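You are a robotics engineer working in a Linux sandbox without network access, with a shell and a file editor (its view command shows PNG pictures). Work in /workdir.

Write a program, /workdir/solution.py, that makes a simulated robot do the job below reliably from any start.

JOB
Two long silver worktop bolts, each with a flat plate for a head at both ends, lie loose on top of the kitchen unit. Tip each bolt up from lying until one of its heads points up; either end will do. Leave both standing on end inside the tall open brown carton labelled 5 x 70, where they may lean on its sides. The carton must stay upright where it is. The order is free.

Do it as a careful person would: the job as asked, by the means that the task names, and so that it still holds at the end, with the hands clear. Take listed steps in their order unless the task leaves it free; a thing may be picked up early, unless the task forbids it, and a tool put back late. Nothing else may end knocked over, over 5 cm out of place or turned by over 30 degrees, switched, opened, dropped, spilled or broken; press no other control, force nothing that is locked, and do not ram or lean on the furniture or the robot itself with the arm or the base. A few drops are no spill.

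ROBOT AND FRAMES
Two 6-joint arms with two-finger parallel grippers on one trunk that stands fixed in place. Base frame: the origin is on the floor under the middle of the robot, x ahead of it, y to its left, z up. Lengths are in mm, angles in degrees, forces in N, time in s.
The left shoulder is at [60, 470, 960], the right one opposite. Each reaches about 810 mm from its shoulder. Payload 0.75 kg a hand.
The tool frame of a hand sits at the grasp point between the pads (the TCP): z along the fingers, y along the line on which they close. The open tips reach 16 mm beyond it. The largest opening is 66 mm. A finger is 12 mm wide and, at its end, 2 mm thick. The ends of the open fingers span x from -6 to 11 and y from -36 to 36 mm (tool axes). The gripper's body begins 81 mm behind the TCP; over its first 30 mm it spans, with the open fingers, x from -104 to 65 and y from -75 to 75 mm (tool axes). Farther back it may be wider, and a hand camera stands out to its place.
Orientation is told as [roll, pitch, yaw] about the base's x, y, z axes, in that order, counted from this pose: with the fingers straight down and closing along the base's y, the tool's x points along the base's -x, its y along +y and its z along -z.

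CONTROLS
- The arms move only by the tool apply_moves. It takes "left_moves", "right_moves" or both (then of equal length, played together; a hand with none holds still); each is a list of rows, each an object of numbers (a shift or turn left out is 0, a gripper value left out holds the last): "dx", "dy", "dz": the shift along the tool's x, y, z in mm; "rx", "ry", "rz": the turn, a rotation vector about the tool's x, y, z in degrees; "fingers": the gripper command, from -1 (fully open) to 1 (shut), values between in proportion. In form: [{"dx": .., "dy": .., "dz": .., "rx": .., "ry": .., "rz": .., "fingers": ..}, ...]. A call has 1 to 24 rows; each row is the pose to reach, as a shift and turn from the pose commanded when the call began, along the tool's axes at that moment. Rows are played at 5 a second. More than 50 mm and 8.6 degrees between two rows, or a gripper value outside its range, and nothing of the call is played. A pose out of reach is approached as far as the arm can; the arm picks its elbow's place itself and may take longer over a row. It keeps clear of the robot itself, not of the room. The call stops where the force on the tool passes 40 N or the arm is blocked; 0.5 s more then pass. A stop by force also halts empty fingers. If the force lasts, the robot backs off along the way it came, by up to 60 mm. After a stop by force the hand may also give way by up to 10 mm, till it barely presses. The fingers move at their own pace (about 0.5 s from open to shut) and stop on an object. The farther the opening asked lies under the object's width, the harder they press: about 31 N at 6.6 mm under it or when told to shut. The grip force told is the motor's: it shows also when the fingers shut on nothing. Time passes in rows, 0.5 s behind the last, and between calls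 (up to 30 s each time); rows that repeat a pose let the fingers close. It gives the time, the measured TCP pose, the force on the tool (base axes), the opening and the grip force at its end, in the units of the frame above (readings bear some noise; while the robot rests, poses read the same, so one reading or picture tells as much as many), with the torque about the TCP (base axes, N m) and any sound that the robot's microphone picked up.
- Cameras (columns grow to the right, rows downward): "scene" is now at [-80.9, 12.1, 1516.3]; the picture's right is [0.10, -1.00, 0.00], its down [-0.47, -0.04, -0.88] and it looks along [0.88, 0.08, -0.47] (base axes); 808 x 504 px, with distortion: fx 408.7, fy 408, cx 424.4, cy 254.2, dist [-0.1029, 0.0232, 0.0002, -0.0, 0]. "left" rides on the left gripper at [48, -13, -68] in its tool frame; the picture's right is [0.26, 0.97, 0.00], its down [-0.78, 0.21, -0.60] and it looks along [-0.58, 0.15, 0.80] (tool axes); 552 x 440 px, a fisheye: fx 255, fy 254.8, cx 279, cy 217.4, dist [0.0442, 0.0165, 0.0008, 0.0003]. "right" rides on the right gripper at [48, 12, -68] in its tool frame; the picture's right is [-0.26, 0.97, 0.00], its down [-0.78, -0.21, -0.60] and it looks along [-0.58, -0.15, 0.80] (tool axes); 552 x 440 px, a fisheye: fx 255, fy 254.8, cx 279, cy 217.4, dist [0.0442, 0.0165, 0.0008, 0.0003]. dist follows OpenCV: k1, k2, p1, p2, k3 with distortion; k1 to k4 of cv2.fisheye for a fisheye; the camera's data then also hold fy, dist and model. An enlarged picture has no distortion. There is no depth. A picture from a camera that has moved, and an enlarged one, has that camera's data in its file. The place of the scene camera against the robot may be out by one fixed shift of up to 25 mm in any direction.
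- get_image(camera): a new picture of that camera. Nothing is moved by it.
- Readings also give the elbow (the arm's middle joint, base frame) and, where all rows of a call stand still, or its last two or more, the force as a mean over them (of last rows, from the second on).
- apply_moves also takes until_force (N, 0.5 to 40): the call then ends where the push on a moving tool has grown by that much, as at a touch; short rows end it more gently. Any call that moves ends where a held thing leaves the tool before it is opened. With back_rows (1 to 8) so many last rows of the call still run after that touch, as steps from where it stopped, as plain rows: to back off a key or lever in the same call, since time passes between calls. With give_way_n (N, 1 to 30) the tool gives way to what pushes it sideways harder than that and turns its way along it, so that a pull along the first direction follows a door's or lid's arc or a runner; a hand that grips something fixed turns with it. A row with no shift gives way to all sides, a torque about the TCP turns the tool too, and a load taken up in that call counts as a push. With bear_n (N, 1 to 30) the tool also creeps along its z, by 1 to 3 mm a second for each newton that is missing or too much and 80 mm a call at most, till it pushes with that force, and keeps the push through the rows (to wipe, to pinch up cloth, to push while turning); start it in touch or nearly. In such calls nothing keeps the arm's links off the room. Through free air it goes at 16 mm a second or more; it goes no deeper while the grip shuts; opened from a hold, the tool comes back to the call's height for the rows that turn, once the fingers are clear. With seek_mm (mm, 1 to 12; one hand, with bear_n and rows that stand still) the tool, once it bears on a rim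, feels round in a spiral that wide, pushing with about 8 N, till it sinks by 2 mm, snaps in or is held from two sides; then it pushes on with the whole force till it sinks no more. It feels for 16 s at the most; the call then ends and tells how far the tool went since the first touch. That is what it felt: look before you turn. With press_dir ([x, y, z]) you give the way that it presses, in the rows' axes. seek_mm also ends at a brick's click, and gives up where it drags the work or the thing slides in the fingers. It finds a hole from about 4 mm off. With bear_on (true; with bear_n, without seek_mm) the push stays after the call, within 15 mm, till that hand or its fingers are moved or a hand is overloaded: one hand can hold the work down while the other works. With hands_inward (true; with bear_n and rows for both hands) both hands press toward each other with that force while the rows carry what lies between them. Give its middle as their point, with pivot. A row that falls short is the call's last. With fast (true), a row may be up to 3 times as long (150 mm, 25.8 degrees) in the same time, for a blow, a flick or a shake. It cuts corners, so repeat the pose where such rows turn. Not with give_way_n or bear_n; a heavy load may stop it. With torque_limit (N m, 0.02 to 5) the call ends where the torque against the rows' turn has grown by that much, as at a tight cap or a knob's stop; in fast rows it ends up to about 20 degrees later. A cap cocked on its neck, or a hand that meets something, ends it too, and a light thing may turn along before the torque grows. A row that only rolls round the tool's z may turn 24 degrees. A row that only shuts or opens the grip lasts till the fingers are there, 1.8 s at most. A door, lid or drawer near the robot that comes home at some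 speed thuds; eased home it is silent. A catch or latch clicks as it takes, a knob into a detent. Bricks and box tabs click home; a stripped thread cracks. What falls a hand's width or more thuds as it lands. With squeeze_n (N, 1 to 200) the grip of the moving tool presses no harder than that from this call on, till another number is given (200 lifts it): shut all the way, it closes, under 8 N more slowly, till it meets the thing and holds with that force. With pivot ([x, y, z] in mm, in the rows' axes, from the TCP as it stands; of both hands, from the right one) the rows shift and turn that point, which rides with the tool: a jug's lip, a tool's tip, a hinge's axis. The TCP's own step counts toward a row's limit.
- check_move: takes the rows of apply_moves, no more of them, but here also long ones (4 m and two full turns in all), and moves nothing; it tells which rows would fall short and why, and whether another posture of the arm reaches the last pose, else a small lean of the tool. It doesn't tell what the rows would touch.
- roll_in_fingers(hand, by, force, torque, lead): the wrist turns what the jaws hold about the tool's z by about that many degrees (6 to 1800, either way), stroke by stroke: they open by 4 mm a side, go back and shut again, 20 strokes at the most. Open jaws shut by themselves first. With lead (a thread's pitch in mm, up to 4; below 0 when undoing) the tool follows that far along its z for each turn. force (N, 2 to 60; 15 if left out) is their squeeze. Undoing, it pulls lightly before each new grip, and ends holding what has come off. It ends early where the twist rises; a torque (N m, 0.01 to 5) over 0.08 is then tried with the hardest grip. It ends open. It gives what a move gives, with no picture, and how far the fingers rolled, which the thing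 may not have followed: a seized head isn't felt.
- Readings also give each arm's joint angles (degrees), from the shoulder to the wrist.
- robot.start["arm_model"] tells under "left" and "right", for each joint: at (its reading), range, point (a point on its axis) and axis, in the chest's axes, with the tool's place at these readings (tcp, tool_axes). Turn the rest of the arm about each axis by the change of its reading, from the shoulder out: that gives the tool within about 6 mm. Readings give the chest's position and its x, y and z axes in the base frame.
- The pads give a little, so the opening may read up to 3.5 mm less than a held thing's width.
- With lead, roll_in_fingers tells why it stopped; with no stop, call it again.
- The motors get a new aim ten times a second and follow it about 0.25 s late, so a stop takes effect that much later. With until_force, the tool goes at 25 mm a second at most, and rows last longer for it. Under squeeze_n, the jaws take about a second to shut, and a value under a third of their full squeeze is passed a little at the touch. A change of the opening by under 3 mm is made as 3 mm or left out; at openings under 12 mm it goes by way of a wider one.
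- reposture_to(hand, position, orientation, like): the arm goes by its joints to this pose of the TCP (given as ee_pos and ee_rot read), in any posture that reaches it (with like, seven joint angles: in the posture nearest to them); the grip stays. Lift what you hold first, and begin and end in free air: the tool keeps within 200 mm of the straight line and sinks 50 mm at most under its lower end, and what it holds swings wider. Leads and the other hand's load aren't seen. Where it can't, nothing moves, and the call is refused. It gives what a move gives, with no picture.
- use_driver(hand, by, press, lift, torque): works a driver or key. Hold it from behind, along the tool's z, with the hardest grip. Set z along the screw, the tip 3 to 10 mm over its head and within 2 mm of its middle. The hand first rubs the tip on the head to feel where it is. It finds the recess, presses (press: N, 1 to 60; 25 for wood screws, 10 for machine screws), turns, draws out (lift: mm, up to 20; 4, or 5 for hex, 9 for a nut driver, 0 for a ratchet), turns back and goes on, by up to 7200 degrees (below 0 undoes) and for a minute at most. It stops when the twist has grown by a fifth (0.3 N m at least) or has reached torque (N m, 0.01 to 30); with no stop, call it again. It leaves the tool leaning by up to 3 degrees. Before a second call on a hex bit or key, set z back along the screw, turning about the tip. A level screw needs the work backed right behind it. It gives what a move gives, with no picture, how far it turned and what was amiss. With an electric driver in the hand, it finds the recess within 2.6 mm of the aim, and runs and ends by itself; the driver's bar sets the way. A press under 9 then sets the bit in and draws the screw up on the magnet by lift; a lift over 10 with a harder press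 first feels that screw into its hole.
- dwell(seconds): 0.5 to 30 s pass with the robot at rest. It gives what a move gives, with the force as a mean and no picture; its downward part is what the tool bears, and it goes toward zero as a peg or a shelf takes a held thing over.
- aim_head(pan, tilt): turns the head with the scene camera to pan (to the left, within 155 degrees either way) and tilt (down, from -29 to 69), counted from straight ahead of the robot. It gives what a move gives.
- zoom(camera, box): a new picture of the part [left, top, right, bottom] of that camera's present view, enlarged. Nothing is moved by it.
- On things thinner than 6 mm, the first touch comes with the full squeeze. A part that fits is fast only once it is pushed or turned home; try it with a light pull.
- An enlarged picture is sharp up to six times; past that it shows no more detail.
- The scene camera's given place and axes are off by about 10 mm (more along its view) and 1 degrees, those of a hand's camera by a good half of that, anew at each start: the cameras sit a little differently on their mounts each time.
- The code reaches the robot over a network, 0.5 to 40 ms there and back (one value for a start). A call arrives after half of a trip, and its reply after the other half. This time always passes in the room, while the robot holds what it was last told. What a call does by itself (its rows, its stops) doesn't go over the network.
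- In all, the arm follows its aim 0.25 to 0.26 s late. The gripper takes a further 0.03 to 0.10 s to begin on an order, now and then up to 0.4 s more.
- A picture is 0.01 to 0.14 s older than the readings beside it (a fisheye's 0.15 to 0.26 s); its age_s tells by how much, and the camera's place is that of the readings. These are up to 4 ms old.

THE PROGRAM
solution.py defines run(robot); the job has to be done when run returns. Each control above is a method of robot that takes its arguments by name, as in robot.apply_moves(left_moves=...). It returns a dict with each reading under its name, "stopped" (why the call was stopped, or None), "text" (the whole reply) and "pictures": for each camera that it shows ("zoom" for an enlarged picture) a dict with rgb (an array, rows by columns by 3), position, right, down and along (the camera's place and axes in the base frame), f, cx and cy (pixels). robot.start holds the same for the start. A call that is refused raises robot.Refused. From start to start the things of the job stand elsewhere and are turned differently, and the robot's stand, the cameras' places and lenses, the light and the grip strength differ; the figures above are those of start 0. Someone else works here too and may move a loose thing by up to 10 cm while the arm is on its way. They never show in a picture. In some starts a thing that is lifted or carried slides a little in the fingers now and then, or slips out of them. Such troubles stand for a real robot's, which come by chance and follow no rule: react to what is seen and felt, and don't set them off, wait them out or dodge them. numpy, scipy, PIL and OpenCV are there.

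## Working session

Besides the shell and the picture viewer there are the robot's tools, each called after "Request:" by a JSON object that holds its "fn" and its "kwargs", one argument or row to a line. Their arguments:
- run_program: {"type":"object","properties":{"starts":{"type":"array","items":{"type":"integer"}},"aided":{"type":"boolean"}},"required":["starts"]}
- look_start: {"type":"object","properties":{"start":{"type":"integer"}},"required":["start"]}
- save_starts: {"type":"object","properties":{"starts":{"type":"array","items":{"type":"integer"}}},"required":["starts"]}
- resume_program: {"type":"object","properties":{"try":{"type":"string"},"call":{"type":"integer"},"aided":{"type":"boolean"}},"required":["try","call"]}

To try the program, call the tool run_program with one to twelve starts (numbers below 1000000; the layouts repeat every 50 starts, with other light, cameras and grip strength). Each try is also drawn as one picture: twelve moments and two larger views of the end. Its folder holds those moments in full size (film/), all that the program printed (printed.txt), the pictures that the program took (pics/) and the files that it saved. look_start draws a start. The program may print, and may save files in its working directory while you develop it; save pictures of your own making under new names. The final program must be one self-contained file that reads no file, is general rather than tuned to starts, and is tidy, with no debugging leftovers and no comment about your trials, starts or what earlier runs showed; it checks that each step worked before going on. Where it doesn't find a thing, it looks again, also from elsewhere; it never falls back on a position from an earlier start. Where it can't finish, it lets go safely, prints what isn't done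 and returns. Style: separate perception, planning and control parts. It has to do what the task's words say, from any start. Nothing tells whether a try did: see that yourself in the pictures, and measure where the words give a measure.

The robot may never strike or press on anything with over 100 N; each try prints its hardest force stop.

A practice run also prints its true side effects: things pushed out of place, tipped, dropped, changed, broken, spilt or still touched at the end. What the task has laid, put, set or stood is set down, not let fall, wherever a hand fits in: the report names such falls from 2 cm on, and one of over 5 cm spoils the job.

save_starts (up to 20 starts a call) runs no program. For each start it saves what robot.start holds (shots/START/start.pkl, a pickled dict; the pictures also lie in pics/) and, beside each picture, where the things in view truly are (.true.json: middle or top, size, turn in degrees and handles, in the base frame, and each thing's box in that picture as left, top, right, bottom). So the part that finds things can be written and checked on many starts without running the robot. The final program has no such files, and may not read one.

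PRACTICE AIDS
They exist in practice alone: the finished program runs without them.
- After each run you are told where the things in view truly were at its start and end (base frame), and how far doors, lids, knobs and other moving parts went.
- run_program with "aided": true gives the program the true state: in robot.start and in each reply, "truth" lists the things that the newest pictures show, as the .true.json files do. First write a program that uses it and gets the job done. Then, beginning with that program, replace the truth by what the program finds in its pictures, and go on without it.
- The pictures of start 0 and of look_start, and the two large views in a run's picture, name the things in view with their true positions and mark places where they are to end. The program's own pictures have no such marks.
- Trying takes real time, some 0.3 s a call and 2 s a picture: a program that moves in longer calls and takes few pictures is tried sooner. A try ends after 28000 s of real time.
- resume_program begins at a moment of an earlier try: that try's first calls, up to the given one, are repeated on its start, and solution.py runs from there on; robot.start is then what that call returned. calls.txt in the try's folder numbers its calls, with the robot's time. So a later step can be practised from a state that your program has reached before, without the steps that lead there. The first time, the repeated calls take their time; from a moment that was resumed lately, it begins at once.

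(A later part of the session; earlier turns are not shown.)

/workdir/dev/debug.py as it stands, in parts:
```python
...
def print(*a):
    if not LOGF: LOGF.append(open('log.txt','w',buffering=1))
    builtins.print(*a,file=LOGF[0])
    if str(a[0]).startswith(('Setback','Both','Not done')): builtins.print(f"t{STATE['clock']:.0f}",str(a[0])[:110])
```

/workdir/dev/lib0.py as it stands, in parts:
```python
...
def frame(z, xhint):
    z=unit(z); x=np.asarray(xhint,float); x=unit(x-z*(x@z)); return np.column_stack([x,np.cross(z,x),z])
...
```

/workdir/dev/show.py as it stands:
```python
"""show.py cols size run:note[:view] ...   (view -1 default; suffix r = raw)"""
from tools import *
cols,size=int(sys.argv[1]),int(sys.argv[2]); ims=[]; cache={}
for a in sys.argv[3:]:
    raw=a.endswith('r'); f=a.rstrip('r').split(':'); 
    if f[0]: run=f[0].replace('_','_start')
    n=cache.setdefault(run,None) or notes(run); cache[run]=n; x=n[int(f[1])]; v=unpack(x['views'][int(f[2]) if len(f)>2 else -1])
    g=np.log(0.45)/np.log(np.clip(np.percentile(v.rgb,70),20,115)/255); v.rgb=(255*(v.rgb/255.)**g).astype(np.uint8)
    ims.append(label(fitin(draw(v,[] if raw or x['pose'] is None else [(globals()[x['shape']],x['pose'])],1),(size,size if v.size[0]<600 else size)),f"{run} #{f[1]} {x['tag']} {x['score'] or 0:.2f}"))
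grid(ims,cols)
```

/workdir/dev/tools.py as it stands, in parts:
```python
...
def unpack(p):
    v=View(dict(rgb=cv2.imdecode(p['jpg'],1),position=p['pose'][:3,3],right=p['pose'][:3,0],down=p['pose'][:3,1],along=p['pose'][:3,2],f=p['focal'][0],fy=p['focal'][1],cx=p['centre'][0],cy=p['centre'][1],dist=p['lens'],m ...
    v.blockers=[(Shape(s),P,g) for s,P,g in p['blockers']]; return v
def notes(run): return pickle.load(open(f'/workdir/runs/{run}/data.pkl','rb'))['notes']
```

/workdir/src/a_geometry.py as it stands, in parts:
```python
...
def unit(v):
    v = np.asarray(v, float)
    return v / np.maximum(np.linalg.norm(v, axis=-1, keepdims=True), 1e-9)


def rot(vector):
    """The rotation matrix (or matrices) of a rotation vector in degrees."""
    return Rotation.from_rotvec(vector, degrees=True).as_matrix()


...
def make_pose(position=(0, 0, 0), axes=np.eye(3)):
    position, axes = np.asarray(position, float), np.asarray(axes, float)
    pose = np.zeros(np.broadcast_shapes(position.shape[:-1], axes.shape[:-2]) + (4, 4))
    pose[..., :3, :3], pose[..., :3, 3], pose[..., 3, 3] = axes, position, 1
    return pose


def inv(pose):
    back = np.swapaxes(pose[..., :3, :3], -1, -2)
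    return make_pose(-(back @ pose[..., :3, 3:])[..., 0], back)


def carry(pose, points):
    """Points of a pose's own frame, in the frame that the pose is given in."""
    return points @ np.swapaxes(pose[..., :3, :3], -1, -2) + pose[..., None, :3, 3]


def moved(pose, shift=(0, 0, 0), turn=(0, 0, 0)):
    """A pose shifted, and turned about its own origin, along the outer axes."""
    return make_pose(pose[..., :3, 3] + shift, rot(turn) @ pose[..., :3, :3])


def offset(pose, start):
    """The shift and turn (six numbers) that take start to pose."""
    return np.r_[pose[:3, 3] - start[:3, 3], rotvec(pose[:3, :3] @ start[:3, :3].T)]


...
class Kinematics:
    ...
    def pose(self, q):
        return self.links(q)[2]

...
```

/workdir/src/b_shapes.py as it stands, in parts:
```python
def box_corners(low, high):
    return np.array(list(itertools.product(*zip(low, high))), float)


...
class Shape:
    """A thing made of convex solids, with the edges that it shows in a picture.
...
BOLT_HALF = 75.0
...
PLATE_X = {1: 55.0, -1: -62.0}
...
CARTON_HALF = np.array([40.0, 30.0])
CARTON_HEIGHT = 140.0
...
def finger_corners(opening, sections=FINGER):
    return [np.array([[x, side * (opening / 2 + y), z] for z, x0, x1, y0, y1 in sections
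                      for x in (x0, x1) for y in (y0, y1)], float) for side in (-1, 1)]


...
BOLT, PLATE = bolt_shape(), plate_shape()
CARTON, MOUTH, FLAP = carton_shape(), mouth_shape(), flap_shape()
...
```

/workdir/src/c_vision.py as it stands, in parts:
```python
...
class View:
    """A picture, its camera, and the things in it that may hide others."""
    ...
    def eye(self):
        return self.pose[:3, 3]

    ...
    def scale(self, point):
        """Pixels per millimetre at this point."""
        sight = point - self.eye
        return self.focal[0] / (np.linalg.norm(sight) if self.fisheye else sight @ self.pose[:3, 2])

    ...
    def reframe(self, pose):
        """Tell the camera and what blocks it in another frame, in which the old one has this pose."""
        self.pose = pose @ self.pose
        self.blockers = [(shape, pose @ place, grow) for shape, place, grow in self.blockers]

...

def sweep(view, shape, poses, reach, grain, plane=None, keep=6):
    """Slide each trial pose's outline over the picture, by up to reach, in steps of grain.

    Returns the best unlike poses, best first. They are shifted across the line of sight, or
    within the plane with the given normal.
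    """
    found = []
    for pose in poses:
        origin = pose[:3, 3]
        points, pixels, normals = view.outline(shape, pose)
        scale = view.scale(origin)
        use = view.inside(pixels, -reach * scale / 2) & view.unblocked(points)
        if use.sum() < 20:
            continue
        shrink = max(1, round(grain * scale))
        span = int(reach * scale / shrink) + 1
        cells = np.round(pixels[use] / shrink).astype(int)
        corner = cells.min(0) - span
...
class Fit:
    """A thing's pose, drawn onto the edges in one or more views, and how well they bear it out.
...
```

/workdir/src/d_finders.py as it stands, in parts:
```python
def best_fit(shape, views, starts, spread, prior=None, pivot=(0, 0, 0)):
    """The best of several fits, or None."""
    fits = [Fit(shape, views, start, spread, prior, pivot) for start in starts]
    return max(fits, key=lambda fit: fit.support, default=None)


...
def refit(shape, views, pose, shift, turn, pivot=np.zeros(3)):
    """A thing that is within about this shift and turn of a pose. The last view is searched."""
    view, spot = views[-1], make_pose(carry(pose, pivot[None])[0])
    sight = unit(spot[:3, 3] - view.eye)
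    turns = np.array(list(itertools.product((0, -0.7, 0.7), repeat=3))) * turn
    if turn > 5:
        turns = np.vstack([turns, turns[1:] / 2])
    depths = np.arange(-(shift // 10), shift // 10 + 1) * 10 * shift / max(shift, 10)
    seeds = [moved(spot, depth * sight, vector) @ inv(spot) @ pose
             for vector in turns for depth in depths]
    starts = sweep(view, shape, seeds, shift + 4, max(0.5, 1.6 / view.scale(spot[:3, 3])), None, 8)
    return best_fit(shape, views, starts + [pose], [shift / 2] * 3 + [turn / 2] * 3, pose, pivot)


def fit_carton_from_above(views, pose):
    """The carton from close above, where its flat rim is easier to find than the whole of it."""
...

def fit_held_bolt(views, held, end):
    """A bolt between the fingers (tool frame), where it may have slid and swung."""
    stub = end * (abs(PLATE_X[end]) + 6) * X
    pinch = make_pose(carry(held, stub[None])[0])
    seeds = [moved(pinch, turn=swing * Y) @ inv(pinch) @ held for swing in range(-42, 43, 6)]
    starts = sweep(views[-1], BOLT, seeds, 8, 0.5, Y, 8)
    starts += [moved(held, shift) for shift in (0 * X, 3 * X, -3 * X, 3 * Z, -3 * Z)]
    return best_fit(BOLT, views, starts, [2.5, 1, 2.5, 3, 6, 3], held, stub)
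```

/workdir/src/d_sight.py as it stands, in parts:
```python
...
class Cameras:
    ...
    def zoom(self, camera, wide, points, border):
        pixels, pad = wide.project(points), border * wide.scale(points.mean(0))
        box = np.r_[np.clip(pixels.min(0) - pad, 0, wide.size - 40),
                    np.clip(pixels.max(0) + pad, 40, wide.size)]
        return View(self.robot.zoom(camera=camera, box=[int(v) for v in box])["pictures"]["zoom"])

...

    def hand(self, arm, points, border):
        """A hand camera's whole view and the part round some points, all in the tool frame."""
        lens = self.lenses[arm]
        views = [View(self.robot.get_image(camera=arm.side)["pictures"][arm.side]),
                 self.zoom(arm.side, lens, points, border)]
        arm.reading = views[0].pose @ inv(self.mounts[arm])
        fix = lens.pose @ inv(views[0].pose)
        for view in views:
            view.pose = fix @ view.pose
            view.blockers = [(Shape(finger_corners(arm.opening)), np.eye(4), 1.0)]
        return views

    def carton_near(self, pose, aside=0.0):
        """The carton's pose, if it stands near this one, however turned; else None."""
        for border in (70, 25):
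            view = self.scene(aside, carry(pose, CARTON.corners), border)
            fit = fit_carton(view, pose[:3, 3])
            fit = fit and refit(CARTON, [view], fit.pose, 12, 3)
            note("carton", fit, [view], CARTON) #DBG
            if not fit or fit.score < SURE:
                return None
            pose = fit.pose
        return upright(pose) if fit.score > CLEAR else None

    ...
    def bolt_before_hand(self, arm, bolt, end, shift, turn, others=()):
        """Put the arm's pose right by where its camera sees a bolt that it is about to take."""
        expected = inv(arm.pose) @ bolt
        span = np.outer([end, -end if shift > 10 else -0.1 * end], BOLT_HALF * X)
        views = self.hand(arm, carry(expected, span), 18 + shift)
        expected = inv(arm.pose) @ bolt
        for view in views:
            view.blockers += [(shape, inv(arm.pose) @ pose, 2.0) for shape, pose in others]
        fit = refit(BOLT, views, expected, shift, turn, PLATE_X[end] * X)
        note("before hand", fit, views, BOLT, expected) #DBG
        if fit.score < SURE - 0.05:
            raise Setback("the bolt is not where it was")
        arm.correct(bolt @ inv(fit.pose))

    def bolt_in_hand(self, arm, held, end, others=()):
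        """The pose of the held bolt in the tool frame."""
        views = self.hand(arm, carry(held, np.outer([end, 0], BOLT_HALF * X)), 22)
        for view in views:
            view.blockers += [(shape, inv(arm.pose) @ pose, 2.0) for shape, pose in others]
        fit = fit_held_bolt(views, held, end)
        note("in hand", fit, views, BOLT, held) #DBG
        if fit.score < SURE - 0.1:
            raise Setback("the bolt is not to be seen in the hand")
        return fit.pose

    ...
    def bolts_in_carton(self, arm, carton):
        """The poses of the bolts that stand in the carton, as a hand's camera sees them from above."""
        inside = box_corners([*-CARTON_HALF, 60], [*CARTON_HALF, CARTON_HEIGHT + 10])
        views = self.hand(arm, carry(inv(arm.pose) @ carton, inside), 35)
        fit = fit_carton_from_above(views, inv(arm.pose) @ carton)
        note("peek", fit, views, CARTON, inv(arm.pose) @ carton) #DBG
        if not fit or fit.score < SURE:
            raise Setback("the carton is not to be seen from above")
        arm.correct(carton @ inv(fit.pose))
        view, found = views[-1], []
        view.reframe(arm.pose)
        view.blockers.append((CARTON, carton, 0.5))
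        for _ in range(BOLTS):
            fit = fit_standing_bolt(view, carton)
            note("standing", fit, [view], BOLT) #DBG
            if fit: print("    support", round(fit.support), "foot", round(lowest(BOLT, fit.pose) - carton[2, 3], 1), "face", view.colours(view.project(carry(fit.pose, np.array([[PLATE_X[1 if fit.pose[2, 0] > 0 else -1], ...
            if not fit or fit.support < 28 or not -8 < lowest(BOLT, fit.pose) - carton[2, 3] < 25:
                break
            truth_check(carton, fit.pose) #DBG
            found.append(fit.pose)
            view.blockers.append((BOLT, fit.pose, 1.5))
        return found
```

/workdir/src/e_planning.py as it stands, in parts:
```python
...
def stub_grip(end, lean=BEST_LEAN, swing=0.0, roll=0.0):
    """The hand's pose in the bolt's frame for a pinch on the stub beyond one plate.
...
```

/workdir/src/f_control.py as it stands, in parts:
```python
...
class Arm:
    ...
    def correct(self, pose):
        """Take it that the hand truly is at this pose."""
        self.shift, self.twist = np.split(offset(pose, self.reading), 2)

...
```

Request:
{"fn": "run_program", "kwargs": {
  "starts": [0,1,3,5],
  "aided": true
}}

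```text
start 0: the program ran to its end; ended at 104 s after 98 calls; force stops 0; side effects: none; picture: runs/011_start0/film.png
truly, at the start (base frame, mm): worktop bolt middle [463.0, -225.0, 953.0], turned 76.0 degrees; open box of five by seventy screws middle [487.0, 10.0, 1047.0], turned 133.0 degrees; worktop bolt middle [502.0, 154.0, 953.0], turned -103.0 degrees; brass screw middle [470.0, -339.0, 949.0], turned -90.0 degrees
truly, at the end (base frame, mm): worktop bolt middle [463.0, -225.0, 953.0], turned 76.0 degrees; open box of five by seventy screws middle [487.0, 10.0, 1047.0], turned 133.0 degrees; worktop bolt middle [500.0, 162.0, 953.0], turned -101.0 degrees; brass screw middle [470.0, -339.0, 949.0], turned -90.0 degrees
truly, parts that move: east base cupboard left door turns from 0 (shut) to 100 (open) degrees: 0 at the start, 0 to 0 on the way, 0 at the end
t55 Setback: the bolt is not to be seen in the hand.
t65 Setback: the bolt is not to be seen in the hand.
t66 Setback: the bolt is not to be seen in the hand.
t69 Setback: the bolt is not to be seen in the hand.
t71 Setback: the bolt is not to be seen in the hand.
t74 Setback: the bolt is not to be seen in the hand.
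t76 Setback: the bolt is not to be seen in the hand.
t79 Setback: the bolt is not to be seen in the hand.
t81 Setback: the bolt is not to be seen in the hand.
t84 Setback: the bolt is not to be seen in the hand.
t104 Not done: 0 of 2 bolts are seen standing in the carton.

start 1: the program ran to its end; ended at 425 s after 347 calls; force stops 0; side effects: none; picture: runs/011_start1/film.png
truly, at the start (base frame, mm): worktop bolt middle [399.0, -346.0, 953.0], turned -98.0 degrees; open box of five by seventy screws middle [398.0, -148.0, 1047.0], turned -75.0 degrees; worktop bolt middle [377.0, 32.0, 953.0], turned 87.0 degrees; brass screw middle [370.0, -485.0, 949.0], turned -90.0 degrees; hob unit top drawer middle [467.0, 642.0, 817.0], slid to 0.0 (shut 0.0, open 400.0)
truly, at the end (base frame, mm): worktop bolt middle [395.0, -173.0, 1021.0], turned -143.0 degrees; open box of five by seventy screws middle [398.0, -148.0, 1047.0], turned -75.0 degrees; worktop bolt middle [386.0, -147.0, 1019.0], turned -94.0 degrees; brass screw middle [370.0, -485.0, 949.0], turned -90.0 degrees; hob unit top drawer middle [467.0, 642.0, 817.0], slid to 0.0 (shut 0.0, open 400.0)
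truly, parts that move: hob unit top drawer slides from 0 (shut) to 400 (open) mm: 0 at the start, 0 to 0 on the way, 0 at the end; east base cupboard right door turns from 0 (shut) to 100 (open) degrees: 0 at the start, 0 to 0 on the way, 0 at the end; east base cupboard left door turns from 0 (shut) to 100 (open) degrees: 0 at the start, 0 to 0 on the way, 0 at the end
t425 Not done: 1 of 2 bolts are seen standing in the carton.

start 3: the program ran to its end; ended at 106 s after 83 calls; force stops 0; side effects: none; picture: runs/011_start3/film.png
truly, at the start (base frame, mm): worktop bolt middle [377.0, -164.0, 953.0], turned 47.0 degrees; open box of five by seventy screws middle [373.0, 48.0, 1047.0], turned 159.0 degrees; worktop bolt middle [367.0, 189.0, 954.0], turned -127.0 degrees; brass screw middle [370.0, -316.0, 949.0], turned -90.0 degrees
truly, at the end (base frame, mm): worktop bolt middle [377.0, -164.0, 953.0], turned 47.0 degrees; open box of five by seventy screws middle [373.0, 48.0, 1047.0], turned 159.0 degrees; worktop bolt middle [395.0, 57.0, 1021.0], turned -142.0 degrees; brass screw middle [370.0, -316.0, 949.0], turned -90.0 degrees
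truly, parts that move: east base cupboard left door turns from 0 (shut) to 100 (open) degrees: 0 at the start, 0 to 0 on the way, 0 at the end
t106 Both bolts stand in the carton.

start 5: the program ran to its end; ended at 570 s after 421 calls; force stops 0; side effects: none; picture: runs/011_start5/film.png
truly, at the start (base frame, mm): worktop bolt middle [450.0, -324.0, 953.0], turned 74.0 degrees; open box of five by seventy screws middle [438.0, -136.0, 1047.0], turned -127.0 degrees; worktop bolt middle [429.0, 82.0, 953.0], turned -82.0 degrees; brass screw middle [420.0, -457.0, 949.0], turned -90.0 degrees; hob unit top drawer middle [517.0, 592.0, 817.0], slid to 0.0 (shut 0.0, open 400.0)
truly, at the end (base frame, mm): worktop bolt middle [411.0, -273.0, 953.0], turned 84.0 degrees; open box of five by seventy screws middle [438.0, -136.0, 1047.0], turned -127.0 degrees; worktop bolt middle [429.0, 82.0, 953.0], turned -82.0 degrees; brass screw middle [420.0, -457.0, 949.0], turned -90.0 degrees; hob unit top drawer middle [517.0, 592.0, 817.0], slid to 0.0 (shut 0.0, open 400.0)
truly, parts that move: hob unit top drawer slides from 0 (shut) to 400 (open) mm: 0 at the start, 0 to 0 on the way, 0 at the end; east base cupboard right door turns from 0 (shut) to 100 (open) degrees: 0 at the start, 0 to 0 on the way, 0 at the end
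t27 Setback: the bolt is not where it was.
t126 Setback: the held bolt is not to be seen from the head.
t175 Setback: the held bolt is not to be seen from the head.
t224 Setback: the held bolt is not to be seen from the head.
t285 Setback: the held bolt is not to be seen from the head.
t336 Setback: the held bolt is not to be seen from the head.
t388 Setback: the held bolt is not to be seen from the head.
t441 Setback: the held bolt is not to be seen from the head.
t494 Setback: the held bolt is not to be seen from the head.
t546 Setback: the held bolt is not to be seen from the head.
t570 Not done: 0 of 2 bolts are seen standing in the carton.
```

```bash
cd /workdir; for s in 0 3; do echo "== $s"; grep -v register runs/011_start$s/log.txt | cut -c1-130 | head -48; done
```

```text
== 0
#0 c5 t4 carton 0.85 n164 
#1 c7 t6 carton 0.88 n164 
#2 c11 t11 lying 0.75 n179 
#3 c15 t14 lying 0.67 n183 
pick left -1 -0.58 [-0.  0.  9.]
#4 c18 t20 before hand 0.59 n302 [ 1.4  8.1 -6.5  0.   1.2  0.3]
#5 c20 t23 lying 0.70 n179 
#6 c23 t25 before hand 0.55 n166 [ 0.5 -2.4  1.1  0.3 -0.4 -0.4]
#7 c27 t29 before hand 0.55 n162 [-0.6 -0.4  0.2  0.4 -0.4  0.2]
#8 c31 t33 before hand 0.55 n151 [ 2.2 -0.3  2.5  0.3 -0.3 -0.3]
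pinch miss: out, up, aside [ 3.2 -1.5 -1. ]
#9 c36 t38 before hand 0.53 n162 [ 0.7  0.5 -0.2  0.4 -0.2  0.2]
#10 c40 t41 before hand 0.59 n146 [ 1.7 -2.3  1.7 -0.2  1.4 -0.2]
pinch miss: out, up, aside [ 1.4 12.   1.4]
#11 c45 t46 before hand 0.57 n163 [ 0.6  0.4 -1.3  0.3 -0.5  0.1]
#12 c49 t50 before hand 0.49 n136 [ 2.4 -0.   3.1  0.3  0.3 -0.9]
pinch miss: out, up, aside [ 0.4  0.2 -2.9]
opening 4.8
#13 c53 t55 in hand 0.30 n149 [ 3.7 -1.3 -3.6  0.5  3.  -1.1]
Setback: the bolt is not to be seen in the hand.
#14 c55 t57 carton again 0.86 n164 [-0.1  0.   0.1 -0.3 -1.1  0. ]
deliver left -0.21 -inf
#15 c59 t65 in hand 0.25 n117 [-0.5  3.5 -8.  -1.1  6.   3.1]
Setback: the bolt is not to be seen in the hand.
#16 c61 t66 carton again 0.85 n164 [-0.  -0.   0.  -0.3 -1.1  0. ]
deliver left -0.21 -inf
#17 c63 t66 in hand 0.25 n107 [-1.2  4.8 -8.5 -1.7  5.3  4.3]
Setback: the bolt is not to be seen in the hand.
#18 c65 t69 carton again 0.85 n164 [ 0.   0.  -0.  -0.3 -1.1  0. ]
deliver left -0.21 -inf
#19 c67 t69 in hand 0.26 n107 [ -0.4   5.6 -11.2  -2.4   7.9   4.8]
Setback: the bolt is not to be seen in the hand.
#20 c69 t71 carton again 0.85 n164 [ 0.   0.  -0.  -0.3 -1.1 -0. ]
deliver left -0.21 -inf
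#21 c71 t71 in hand 0.24 n105 [-1.   4.7 -9.1 -1.7  6.1  4.1]
Setback: the bolt is not to be seen in the hand.
#22 c73 t74 carton again 0.85 n164 [ 0.  -0.  -0.  -0.3 -1.1  0. ]
deliver left -0.21 -inf
#23 c75 t74 in hand 0.24 n107 [-1.1  4.7 -8.8 -1.7  5.9  4.1]
Setback: the bolt is not to be seen in the hand.
#24 c77 t76 carton again 0.85 n164 [ 0.  -0.   0.  -0.3 -1.1  0. ]
deliver left -0.21 -inf
#25 c79 t76 in hand 0.23 n111 [-0.4  4.8 -9.6 -1.8  6.6  4.1]
Setback: the bolt is not to be seen in the hand.
#26 c81 t79 carton again 0.85 n164 [-0.  -0.   0.  -0.3 -1.1  0. ]
deliver left -0.21 -inf
#27 c83 t79 in hand 0.23 n105 [-1.   5.1 -9.6 -2.   6.4  4.5]
Setback: the bolt is not to be seen in the hand.
== 3
#0 c5 t4 carton 0.78 n182 
#1 c7 t6 carton 0.80 n182 
#2 c11 t11 lying 0.73 n183 
#3 c15 t14 lying 0.71 n177 
pick left -1 -0.12 [0. 0. 0.]
#4 c18 t20 before hand 0.74 n290 [ 22.   -2.8 -30.5   2.8   4.2   0.9]
#5 c20 t22 lying 0.69 n183 
#6 c23 t24 before hand 0.68 n186 [-2.1 -1.1  0.7  0.7 -0.6 -0.4]
#7 c26 t26 before hand 0.72 n174 [-0.6 -0.8  0.2  0.7 -0.9  0.2]
#8 c30 t30 before hand 0.75 n158 [ 0.2 -1.2 -0.5  0.1  0.8 -0.4]
pinch miss: out, up, aside [ 1.2 -1.   1.3]
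opening 5.1
#9 c34 t34 in hand 0.59 n142 [-1.   0.7  0.6  0.1 -1.1  0.3]
held [-1.  -1.8 -2.6 -0.4 -0.  -0.1]
deliver left -0.06 -inf
#10 c38 t42 in hand 0.78 n153 [ 1.8  1.7 -3.2  0.4  2.4  0.2]
held [-1.  -0.  -2.8 -0.9  2.4 -0.2]
#14 c46 t48 stereo 0.63 n482 [-1.  -2.5 -8.6  2.1  2.   0.9]
   vs truth: centre [ 2.5 -0.  -1.1] tilt 84.9 85
   foot miss [ -0.5   0.5 -12.6]
#15 c53 t58 in hand 0.79 n155 [-0.1 -0.   0.2  0.4 -0.  -0.1]
held [-0.9  0.3 -2.7 -1.2  2.4 -0.4]
#19 c59 t64 stereo 0.64 n434 [-3.7 -1.9  2.9  0.1 -1.  -0.3]
   vs truth: centre [0.7 0.2 0.6] tilt 89.5 90
   foot miss [-0.7 -1.1 -0.4]
#23 c66 t74 stereo 0.71 n338 [-4.4 -0.5  2.2 -0.4  0.  -0.7]
   vs truth: centre [ 0.2 -0.6  1.6] tilt 89.4 90
   foot miss [-3.5 -0.3 -1.4]
#27 c73 t85 stereo 0.62 n174 [-3.7 -1.5  0.3 -0.2  0.2 -0.4]
   vs truth: centre [ 1.5  0.6 -1.4] tilt 84.9 95
   foot miss [-2.6  0.6 -0.2]
lookout left -0.79
#28 c80 t98 peek 0.78 n362 [20.8  5.4  3.2  0.9  2.9  0.6]
#29 c80 t98 standing 0.77 n105 
    support 57 foot -7.6 face [55.1  2.8 20.3]
   vs truth: centre [ 0.4 -2.3 -9.2] tilt 80.3 98
#30 c80 t98 standing 0.77 n96 
    support 53 foot 0.3 face [55.2  3.1 19.8]
   vs truth: centre [ 1.  -1.9 -1.3] tilt 80.5 98
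#31 c83 t106 carton again 0.80 n182 [ 0.2  0.2 -0.1 -0.1  0.3 -0. ]
Both bolts stand in the carton.
```

```bash
cd /workdir; for s in 1 5; do echo "== $s"; grep -v 'register\|lying\|before hand\|in hand' runs/011_start$s/log.txt | cut -c1-130 | head -78; done
```

```text
== 1
#0 c5 t4 carton 0.84 n232 
#1 c7 t7 carton 0.85 n232 
pick right 1 -0.35 [0. 0. 0.]
pinch miss: out, up, aside [ 1.1 -1.4  2.8]
opening 4.9
held [ 1.2  0.4 -2.2 -1.9  0.6  0.2]
deliver right -0.3 -1.3
held [ 1.5  0.9 -2.2 -6.   1.8  0.1]
#14 c47 t54 stereo 0.76 n369 [ 1.7  0.5 -0.3 -0.2 -0.5  4.6]
   vs truth: centre [ 0.3 -0.6  0.4] tilt 89.6 90
   foot miss [ 2.7 -2.1 -4.6]
held [ 1.5  1.1 -2.8 -8.8  1.   0.2]
#19 c59 t69 stereo 0.70 n413 [-1.3  1.9  0.7 -0.  -0.5 -0.7]
   vs truth: centre [-0.  -0.7  0.9] tilt 88.7 89
   foot miss [-0.6  0.  -2. ]
#23 c66 t80 stereo 0.75 n280 [ 0.1  0.8 -0.2  0.4  0.2  0.7]
   vs truth: centre [ 0.4  0.2 -0.2] tilt 89.2 89
   foot miss [ 1.  -0.1 -2. ]
#27 c73 t90 stereo 0.70 n138 [-0.7  0.8  1.4  0.   0.   0.2]
   vs truth: centre [-0.1  0.6  0.3] tilt 86.0 93
   foot miss [-0.7 -0.7  0.8]
lookout right -0.7
#28 c79 t102 peek 0.65 n261 [-4.9  2.3 -0.2 -1.8 -2.1  2.2]
#29 c79 t102 standing 0.78 n168 
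    support 88 foot 4.7 face [99.6  0.  -0. ]
   vs truth: centre [2.7 1.8 3. ] tilt 79.8 94
#30 c79 t102 standing 0.48 n78 
    support 19 foot -16.1 face [27.9  3.2  0.2]
#31 c83 t114 carton again 0.84 n232 [-0.1  0.2  0.3 -0.6 -0.2 -0.1]
pick left 1 -0.61 [0. 0. 0.]
pinch miss: out, up, aside [ 1.1 -0.4 -4. ]
pinch miss: out, up, aside [ 1.1 -1.8  0.3]
opening 4.9
held [ 1.  -0.  -2.2  0.1 -0.1 -0. ]
deliver left -0.56 -1.12
held [ 1.  -0.5 -1.6  2.1 -0.4 -0.1]
#45 c127 t164 stereo 0.73 n240 [ 3.6  1.9  7.2 -3.4  5.  -1.1]
   vs truth: centre [1.6 0.3 0.7] tilt 70.8 109
   foot miss [-4.3 -1.7  6. ]
held [ 1.  -0.6 -1.4  2.5 -0.4 -0.1]
#50 c138 t178 stereo 0.74 n335 [-0.8  0.7 -1.4  0.9  0.5 -0.1]
   vs truth: centre [-0.8  0.1  1.7] tilt 74.3 106
   foot miss [-1.1  3.  -1.6]
held [ 1.  -0.6 -1.2  2.5 -0.4 -0.2]
#55 c150 t191 stereo 0.74 n341 [ 2.6 -1.  -0.4 -0.2  0.1 -0.2]
   vs truth: centre [0.1 0.  1.4] tilt 73.3 107
   foot miss [ 1.6 -0.3 -3.6]
#59 c157 t202 stereo 0.73 n281 [ 3.3 -0.4 -0.5 -0.5  0.3 -0.1]
   vs truth: centre [ 1.4 -0.3  0.4] tilt 72.4 108
   foot miss [ 5.1 -1.4  2.8]
#63 c164 t212 stereo 0.60 n91 [-1.8 -1.  -3.   0.1  0.   0.1]
   vs truth: centre [ 1.4 -1.   0.7] tilt 85.2 90
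   foot miss [-1.8  1.7 -2.5]
lookout right -0.7
#64 c172 t229 peek 0.80 n364 [11.3 -1.8 -6.5  1.4 -0.1  2.6]
#65 c172 t229 standing 0.62 n97 
    support 37 foot 5.3 face [4.9 5.1 8.6]
   vs truth: centre [-1.9  9.   5.3] tilt 78.3 74
#66 c172 t229 standing 0.42 n151 
    support 21 foot 6.3 face [77.1  1.9 -6.9]
#67 c175 t238 carton again 0.84 n232 [-0.  -0.  -0.2 -0.6 -0.2  0.1]
lookout right -0.7
#79 c231 t294 peek 0.81 n179 [-2.   0.3 -1.  -0.1  1.1  2.3]
#80 c231 t294 standing 0.50 n152 
    support 34 foot 3.5 face [92.7  1.5 -9.6]
   vs truth: centre [-0.1  0.3  2.3] tilt 82.7 95
#81 c231 t294 standing 0.52 n94 
    support 26 foot 7.9 face [46.7  3.1 -3.3]
#82 c235 t307 carton again 0.85 n232 [-0.1 -0.   0.1 -0.6 -0.2  0. ]
lookout right -0.86
#93 c288 t356 peek 0.81 n384 [ 3.4  3.6  0.4  0.1 -0.6  2.3]
#94 c288 t356 standing 0.60 n71 
    support 27 foot -8.9 face [15.   5.  14.3]
#95 c291 t365 carton again 0.84 n232 [ 0.1  0.1 -0.  -0.6 -0.2 -0.1]
lookout right -0.86
#107 c346 t417 peek 0.81 n388 [ 2.5  8.5  5.9 -2.4 -1.2  1.2]
#108 c346 t417 standing 0.57 n121 
    support 38 foot -1.7 face [70.   3.5 -5. ]
== 5
#0 c5 t4 carton 0.84 n232 
#1 c7 t7 carton 0.86 n232 
pick right -1 -0.12 [0. 0. 0.]
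Setback: the bolt is not where it was.
#7 c27 t35 carton again 0.84 n232 [ 0.   0.   0.2 -0.1 -1.2 -0. ]
pick right -1 -0.15 [0. 0. 0.]
pinch miss: out, up, aside [ 1.5 -0.8 -2.5]
opening 4.9
held [-1.4 -2.6 -1.1  0.2  0.7  0.5]
deliver right -0.17 -1.54
held [-1.8 -2.7  0.5  0.6  4.5  0.7]
#20 c65 t77 stereo 0.79 n340 [-2.4  3.  -6.6  5.9 -3.1 10.5]
   vs truth: centre [-0.7  0.3  1.3] tilt 86.7 92
   foot miss [ 0.5  9.3 -6.7]
held [-1.8 -2.8  0.6  0.6  4.8  0.5]
#25 c77 t92 stereo 0.69 n317 [ 3.2 -2.1 -2.9 -0.5  0.1  0.8]
   vs truth: centre [1.  0.6 0.3] tilt 88.9 89
   foot miss [ 1.1 -3.5 -2.6]
held [-1.8 -2.7  0.4  0.6  5.   0.6]
#30 c89 t105 stereo 0.67 n321 [-0.6  0.7 -2.1 -0.  -0.   0.4]
   vs truth: centre [0.2 1.2 1.2] tilt 89.6 90
   foot miss [0.7 1.1 0.3]
#34 c96 t115 stereo 0.54 n159 [ 0.3 -1.4 -0.2  0.1  0.3  0.2]
   vs truth: centre [-0.5  0.7  0. ] tilt 89.3 90
   foot miss [ 1.  -2.3 -1.9]
#38 c103 t126 stereo 0.15 n42 [-1.1 -0.4 -2.2 -0.   0.  -0. ]
Setback: the held bolt is not to be seen from the head.
#39 c106 t133 carton again 0.83 n232 [ 0.2 -0.  -0.5 -0.1 -1.1  0.2]
deliver right -0.06 -1.54
held [-1.9 -2.9  1.3  0.6  4.7  0.8]
#44 c115 t142 stereo 0.82 n352 [ 3.2 10.1  0.9  5.3 -3.5 10.7]
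   vs truth: centre [1.  0.3 0.6] tilt 83.0 97
   foot miss [ 7.  16.3  4.2]
held [-1.8 -2.8  0.9  0.6  5.   0.5]
#49 c125 t154 stereo 0.69 n326 [ 0.3  0.6 -1.6  0.2  0.1  0.7]
   vs truth: centre [0.7 0.7 0.5] tilt 89.5 90
   foot miss [ 0.2  1.1 -0.6]
#53 c132 t164 stereo 0.55 n156 [-0.3 -1.6  0.6  0.1  0.4  0.2]
   vs truth: centre [0.  0.9 0.7] tilt 89.2 90
   foot miss [-0.8 -1.9 -1.4]
#57 c139 t175 stereo 0.14 n59 [-0.1 -0.6  1.3  0.  -0.   0. ]
Setback: the held bolt is not to be seen from the head.
#58 c142 t182 carton again 0.84 n232 [ 0.  -0.  -0.2 -0.1 -1.1 -0.1]
deliver right -0.06 -1.54
held [-1.8 -2.9  1.3  0.6  5.1  0.8]
#63 c151 t191 stereo 0.80 n363 [ 3.5 11.3  1.8  5.8 -3.9 10.7]
   vs truth: centre [ 0.5  0.4 -0.1] tilt 82.9 97
   foot miss [ 6.6 17.4  4.5]
held [-1.8 -2.7  0.8  0.6  5.   0.5]
#68 c161 t204 stereo 0.71 n324 [ 0.1 -0.  -1.8 -0.1  0.4  0.7]
   vs truth: centre [ 1.4  0.8 -0.2] tilt 89.5 90
   foot miss [-0.5 -0.6 -1.2]
#72 c168 t213 stereo 0.53 n157 [-1.1 -1.3  1.1 -0.1  0.2 -0.2]
   vs truth: centre [-0.8  0.4  0.4] tilt 89.6 90
   foot miss [-0.7 -0.8 -1.6]
#76 c175 t224 stereo 0.15 n43 [-1.2  0.  -2.4 -0.  -0.   0. ]
Setback: the held bolt is not to be seen from the head.
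#77 c178 t231 carton again 0.83 n232 [ 0.1 -0.  -0.  -0.2 -1.1 -0.1]
deliver right -0.06 -1.54
held [-1.9 -2.9  1.4  0.5  4.7  1. ]
#82 c187 t240 stereo 0.82 n355 [ 4.6 10.1  2.3  5.4 -3.8 10.8]
   vs truth: centre [ 1.3  0.3 -0.3] tilt 82.8 97
   foot miss [ 7.5 16.5  3.4]
held [-1.9 -2.8  0.9  0.6  4.7  0.5]
#87 c197 t252 stereo 0.71 n322 [-0.8  0.2 -1.5  0.1  0.6  0.4]
   vs truth: centre [ 0.4  0.4 -0.2] tilt 89.3 90
   foot miss [-3.   0.5 -1.3]
held [-1.9 -2.8  0.5  0.6  4.6  0.6]
#92 c208 t264 stereo 0.70 n322 [ 0.9 -0.6 -1.8 -0.4 -0.1  0.4]
   vs truth: centre [ 1.3 -0.1  0.1] tilt 89.4 90
   foot miss [ 0.9 -1.2 -0. ]
#96 c215 t274 stereo 0.54 n167 [-0.3 -1.4  0.4  0.1 -0.   0.1]
   vs truth: centre [0.1 0.4 0.3] tilt 89.8 90
   foot miss [-0.4 -1.2  0.2]
#100 c222 t285 stereo 0.16 n57 [-0.1 -1.3  0.4  0.  -0.   0. ]
Setback: the held bolt is not to be seen from the head.
#101 c225 t292 carton again 0.84 n232 [-0.1  0.   0.2 -0.1 -1.2  0. ]
deliver right -0.06 -1.54
```

```bash
cd /workdir/dev; python show.py 3 420 011_0:12 :13 :15 011_1:65 :66 :80 :81 :94 :108
```

```text
(no output)
```

View /workdir/dbg/m.png

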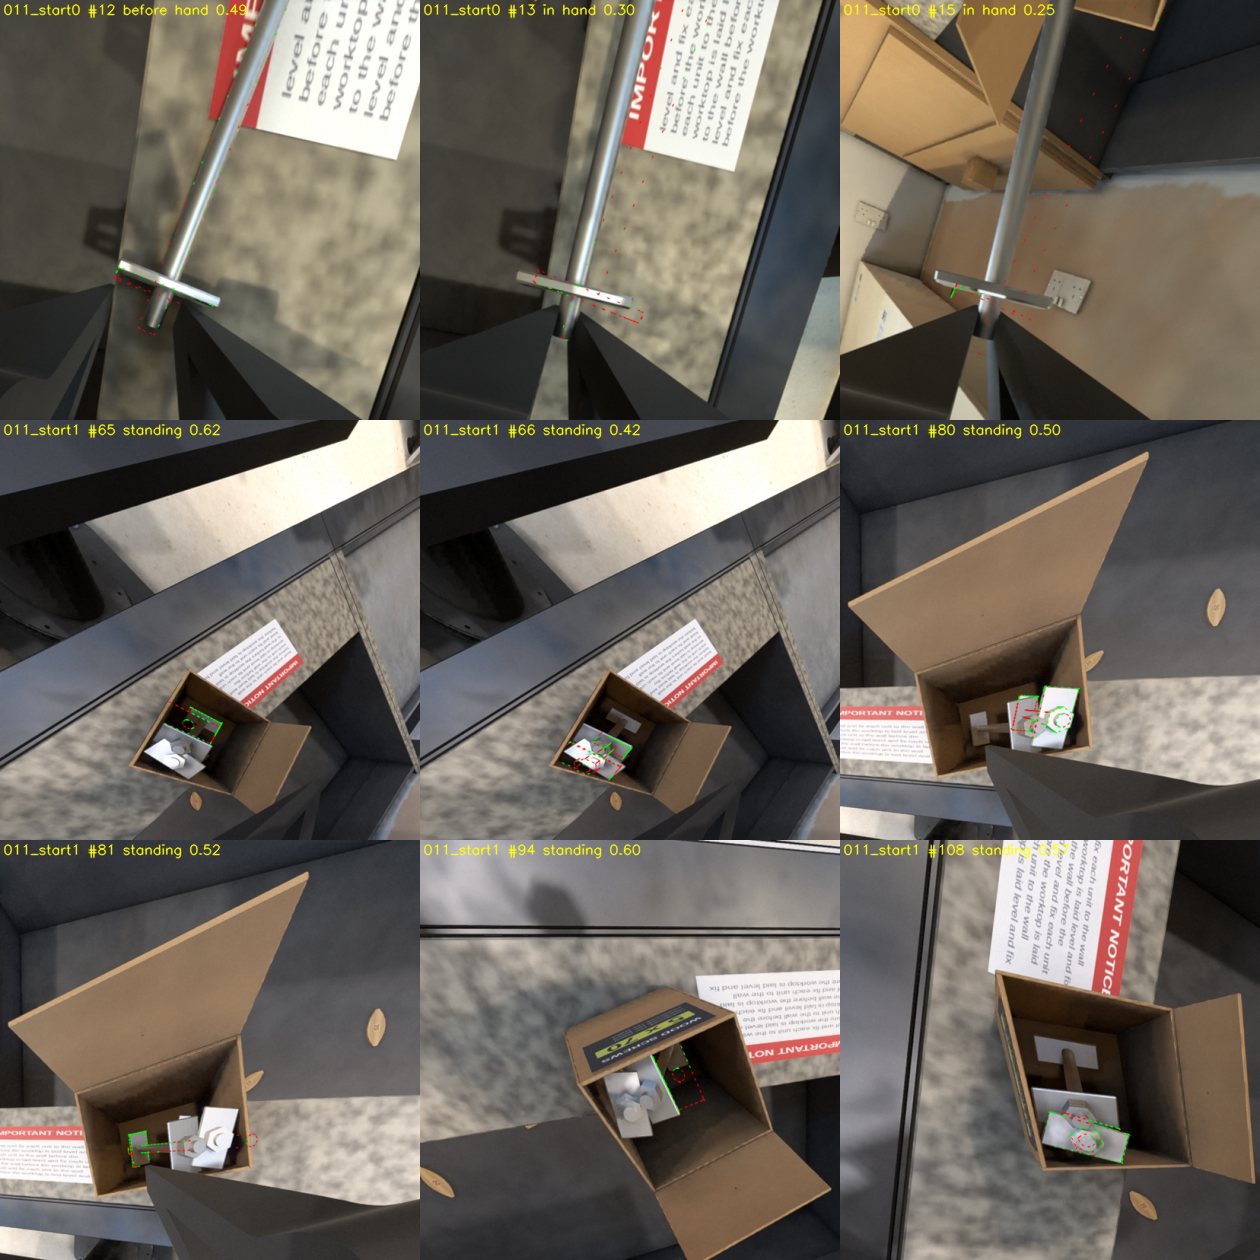

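```bash
cd /workdir; python - <<'E'
p='src/d_finders.py'; s=open(p).read()
i=s.index("def fit_held_bolt")
s=s[:i]+'''def fit_held_bolt(views, held, end):
    """A bolt between the fingers (tool frame), which square it up; it may have slid and swung."""
    stub = end * (abs(PLATE_X[end]) + 6) * X
    pinch = make_pose(carry(held, stub[None])[0] * [1, 0, 1])
    rod = unit(held[:3, 0] * [1, 0, 1])
    axes = rot(np.degrees(np.cross(held[:3, 0], rod))) @ held[:3, :3]
    sight = unit(pinch[:3, 3] - views[-1].eye)

    def seed(swing=0, roll=0, depth=0):
        return moved(pinch, depth * sight, swing * Y) @ make_pose(axes=axes @ rot(roll * X)) @ make_pose(-stub)

    starts = [seed()]
    for swings, rolls in ((range(-6, 7, 3), (-10, -5, 0, 5, 10)), (range(-96, 43, 6), [0])):
        seeds = itertools.starmap(seed, itertools.product(swings, rolls, (-3, 0, 3)))
        starts += sweep(views[-1], BOLT, seeds, 7, 0.5, None, 6, stub)
    return best_fit(BOLT, views, starts, [3, 1.5, 2.5, 5, 12, 3], seed(), stub)
'''
s=s.replace('''    starts = sweep(view, shape, seeds, shift + 4, max(0.5, 1.6 / view.scale(spot[:3, 3])), None, 8)''','''    grain = max(0.5, 1.6 / view.scale(spot[:3, 3]))
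    starts = sweep(view, shape, seeds, shift + 4, grain, None, 8, pivot)''')
open(p,'w').write(s)
p='src/c_vision.py'; s=open(p).read()
s=s.replace("def sweep(view, shape, poses, reach, grain, plane=None, keep=6):","def sweep(view, shape, poses, reach, grain, plane=None, keep=6, pivot=np.zeros(3)):")
s=s.replace('''    within the plane with the given normal.
''','''    within the plane with the given normal, by as much as puts the pivot (a point of the thing)
    where it was found.
''')
s=s.replace("        origin = pose[:3, 3]\n","        origin = carry(pose, pivot[None])[0]\n")
open(p,'w').write(s)

p='src/d_sight.py'; s=open(p).read()
i=s.index("    def hand(self"); j=s.index("    def carton_near")
s=s[:i]+'''    def hand(self, arm, points=None, border=0.0, others=()):
        """A hand camera's whole view, or the part round some points, all in the tool frame."""
        lens = self.lenses[arm]
        if points is None:
            view = View(self.robot.get_image(camera=arm.side)["pictures"][arm.side])
            arm.reading = view.pose @ inv(self.mounts[arm])
        else:
            view = self.zoom(arm.side, lens, points, border)
        view.reframe(lens.pose @ inv(arm.reading @ self.mounts[arm]))
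        view.blockers = [(Shape(finger_corners(arm.opening)), np.eye(4), 1.0)]
        view.blockers += [(shape, inv(arm.pose) @ pose, 2.0) for shape, pose in others]
        return view

'''+s[j:]
s=s.replace('''        expected = inv(arm.pose) @ bolt
        span = np.outer([end, -end if shift > 10 else -0.1 * end], BOLT_HALF * X)
        views = self.hand(arm, carry(expected, span), 18 + shift)
        expected = inv(arm.pose) @ bolt
        for view in views:
            view.blockers += [(shape, inv(arm.pose) @ pose, 2.0) for shape, pose in others]
''','''        views = [self.hand(arm, others=others)]
        expected = inv(arm.pose) @ bolt
        span = np.outer([end, -end if shift > 10 else -0.1 * end], BOLT_HALF * X)
        views.append(self.hand(arm, carry(expected, span), 18 + shift, others))
''')
s=s.replace('''        views = self.hand(arm, carry(held, np.outer([end, 0], BOLT_HALF * X)), 22)
        for view in views:
            view.blockers += [(shape, inv(arm.pose) @ pose, 2.0) for shape, pose in others]
''','''        near_half = carry(held, np.outer([end, 0], BOLT_HALF * X))
        views = [self.hand(arm, others=others), self.hand(arm, near_half, 22, others)]
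''')
s=s.replace('''        inside = box_corners([*-CARTON_HALF, 60], [*CARTON_HALF, CARTON_HEIGHT + 10])
        views = self.hand(arm, carry(inv(arm.pose) @ carton, inside), 35)
        fit = fit_carton_from_above(views, inv(arm.pose) @ carton)
''','''        views = [self.hand(arm)]
        fit = fit_carton_from_above(views, inv(arm.pose) @ carton)
''')
s=s.replace('''        arm.correct(carton @ inv(fit.pose))
        view, found = views[-1], []
''','''        mouth = box_corners([*-CARTON_HALF, CARTON_HEIGHT], [*CARTON_HALF, BOLT_HALF * 2])
        views.append(self.hand(arm, carry(fit.pose, mouth), 4))
        fit = Fit(CARTON, views, fit.pose, [2, 2, 2, 1, 1, 1], pivot=CARTON_HEIGHT * Z)
        arm.correct(carton @ inv(fit.pose))
        view, found = views[-1], []
''')
open(p,'w').write(s)
E
cat > dev/t14.py <<'E'
from tools import *
ims=[]
for run in sys.argv[1:]:
    for k,x in enumerate(notes(run)):
        if x['tag']!='in hand': continue
        views=[unpack(p) for p in x['views']]; held=x['prior']; end=1 if (inv(held)[0,3]>0) else -1
        t=time.time(); f=fit_held_bolt(views,held,end)
        print(run,k,f"old {x['score']:.2f} new {f.score:.2f} n{f.count}",offset(inv(f.pose),stub_grip(end)).round(1),round(time.time()-t,1))
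        if k>30: break
E
cd dev; python t14.py 011_start0 011_start1 011_start3 011_start5 010_start4 | awk 'NR<=3||NR>10'; python - <<'E'
from tools import *
N=notes('010_start2')
for k in (66,67):
    x=N[k]; views=[unpack(p) for p in x['views']]; f=fit_held_bolt(views,x['prior'],1); print(k,f.score,f.count,offset(inv(f.pose),stub_grip(1)).round(1))
for run in ('011_start0','011_start1','011_start3'):
  for k,x in enumerate(notes(run)[:45]):
    if x['tag']!='before hand': continue
    views=[unpack(p) for p in x['views']]; e=x['prior']; end=1 if (inv(e)[0,3]>0) else -1
    if views[0].scale(carry(e,np.array([[PLATE_X[end],0,0]]))[0])<1.9: continue
    P=make_pose(PLATE_X[end]*X)
    f=refit(BOLT,views,e,6,3,PLATE_X[end]*X); print(run,k,round(x['score'],2),offset(x['pose']@P,e@P).round(1),'new',round(f.score,2),offset(f.pose@P,e@P).round(1))
E
```

```text
011_start0 13 old 0.30 new 0.71 n144 [-2.7 -0.5 -0.6  3.   4.3 -0.1] 0.6
011_start0 15 old 0.25 new 0.72 n140 [-3.1 -0.1 -1.2  2.   5.  -0.3] 0.6
011_start0 17 old 0.25 new 0.73 n140 [-3.  -0.1 -1.2  2.   5.  -0.3] 0.6
011_start1 9 old 0.78 new 0.78 n157 [ 1.2  0.5 -1.2 -2.9  0.4 -0. ] 0.7
011_start1 10 old 0.76 new 0.79 n153 [ 1.4  1.  -2.9 -8.3  1.7 -0. ] 0.7
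011_start1 15 old 0.75 new 0.75 n155 [ 1.5  1.1 -3.  -9.3  0.9  0.2] 0.7
011_start1 40 old 0.82 new 0.79 n146 [ 1.  -1.  -0.4  2.1  0.2 -0.4] 0.7
011_start3 9 old 0.59 new 0.83 n153 [-0.9  0.5 -1.3 -0.8  2.7 -0.5] 0.7
011_start3 10 old 0.78 new 0.78 n155 [-0.9  0.4 -2.4 -1.1  2.4 -0.4] 0.7
011_start3 15 old 0.79 new 0.80 n153 [-0.9  0.4 -2.7 -1.3  2.4 -0.4] 0.7
011_start5 15 old 0.53 new 0.64 n145 [-1.7 -0.9 -1.3  5.4 -0.9  0.1] 0.7
011_start5 16 old 0.58 new 0.64 n143 [-1.6 -0.3 -0.3  1.5  5.2  0.9] 0.7
011_start5 21 old 0.59 new 0.66 n148 [-1.8 -2.6  2.5  6.   3.4  1.6] 0.7
011_start5 26 old 0.59 new 0.66 n148 [-1.8 -2.5  2.3  6.5  3.6  1.6] 0.7
011_start5 40 old 0.57 new 0.61 n148 [-1.6 -2.   2.4  4.2  4.4  1.6] 0.7
010_start4 17 old 0.70 new 0.75 n143 [-0.9 -0.  -0.7 -0.2  1.2  0.3] 0.7
010_start4 18 old 0.79 new 0.76 n141 [-1.6  0.1 -1.3 -0.9 -0.9  0.1] 0.8
010_start4 23 old 0.74 new 0.77 n140 [-1.3  0.1 -1.  -1.1 -0.4  0.2] 0.8
010_start4 28 old 0.75 new 0.76 n140 [-1.3  0.1 -0.8 -0.9 -0.3  0.2] 0.8
010_start4 33 old 0.26 new 0.27 n4 [-1.1  0.  -1.3 -0.2 -0.3 -0. ] 0.3
66 0.7577816246193975 158 [  1.7  12.4 -10.  -87.6  -1.    1.5]
67 0.605591181587318 82 [ 10.8  -1.7 -11.3 -71.8  71.9 -66.8]
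011_start0 6 0.55 [ 0.6 -1.9  0.7  0.3 -0.4 -0.4] new 0.55 [ 0.6 -1.9  0.7  0.3 -0.4 -0.4]
011_start0 7 0.55 [-0.3 -0.4 -0.3  0.4 -0.4  0.2] new 0.55 [-0.3 -0.4 -0.3  0.4 -0.4  0.2]
011_start0 8 0.55 [ 2.3  0.1  2.1  0.3 -0.3 -0.3] new 0.55 [ 2.3  0.1  2.1  0.3 -0.3 -0.3]
011_start0 9 0.53 [ 0.9  0.5 -0.4  0.4 -0.2  0.2] new 0.53 [ 0.9  0.5 -0.4  0.4 -0.2  0.2]
011_start0 10 0.59 [ 1.  -2.2  3.1 -0.2  1.4 -0.2] new 0.58 [ 1.7 -2.1  1.4 -0.1  1.5 -0.4]
011_start0 11 0.57 [ 0.8  0.5 -1.9  0.3 -0.5  0.1] new 0.57 [ 0.8  0.5 -1.9  0.3 -0.5  0.1]
011_start0 12 0.49 [ 2.1  1.   3.4  0.3  0.3 -0.9] new 0.6 [ 5.3  1.2  2.1  1.1 -0.5 -0.6]
011_start1 7 0.65 [-0.5 -0.6  0.3  0.5  1.6 -0.5] new 0.65 [-0.5 -0.6  0.3  0.5  1.6 -0.5]
011_start1 8 0.69 [ 1.  -0.6  0.8 -0.5 -0.5 -0.2] new 0.69 [ 1.  -0.6  0.8 -0.5 -0.5 -0.2]
011_start1 36 0.58 [-1.2  1.4  1.   0.1 -0.1  0.3] new 0.58 [-1.2  1.4  1.1  0.1 -0.1  0.3]
011_start1 37 0.63 [-1.2  2.4  1.6  0.1  1.3  0.1] new 0.62 [-1.2  2.4  1.5  0.1  1.3  0. ]
011_start1 38 0.59 [ 0.3 -1.6 -1.5  0.8 -0.7  0.4] new 0.59 [ 0.3 -1.6 -1.5  0.8 -0.7  0.4]
011_start1 39 0.66 [ 0.1  0.9 -0.8  0.6  1.   0.4] new 0.66 [ 0.1  0.9 -0.8  0.6  1.   0.4]
011_start3 7 0.72 [-0.2 -0.7 -0.6  0.7 -0.9  0.2] new 0.72 [-0.2 -0.7 -0.6  0.7 -0.9  0.2]
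011_start3 8 0.75 [-0.2 -0.8  0.3  0.1  0.8 -0.4] new 0.74 [-0.2 -0.8  0.3  0.1  0.8 -0.4]
```

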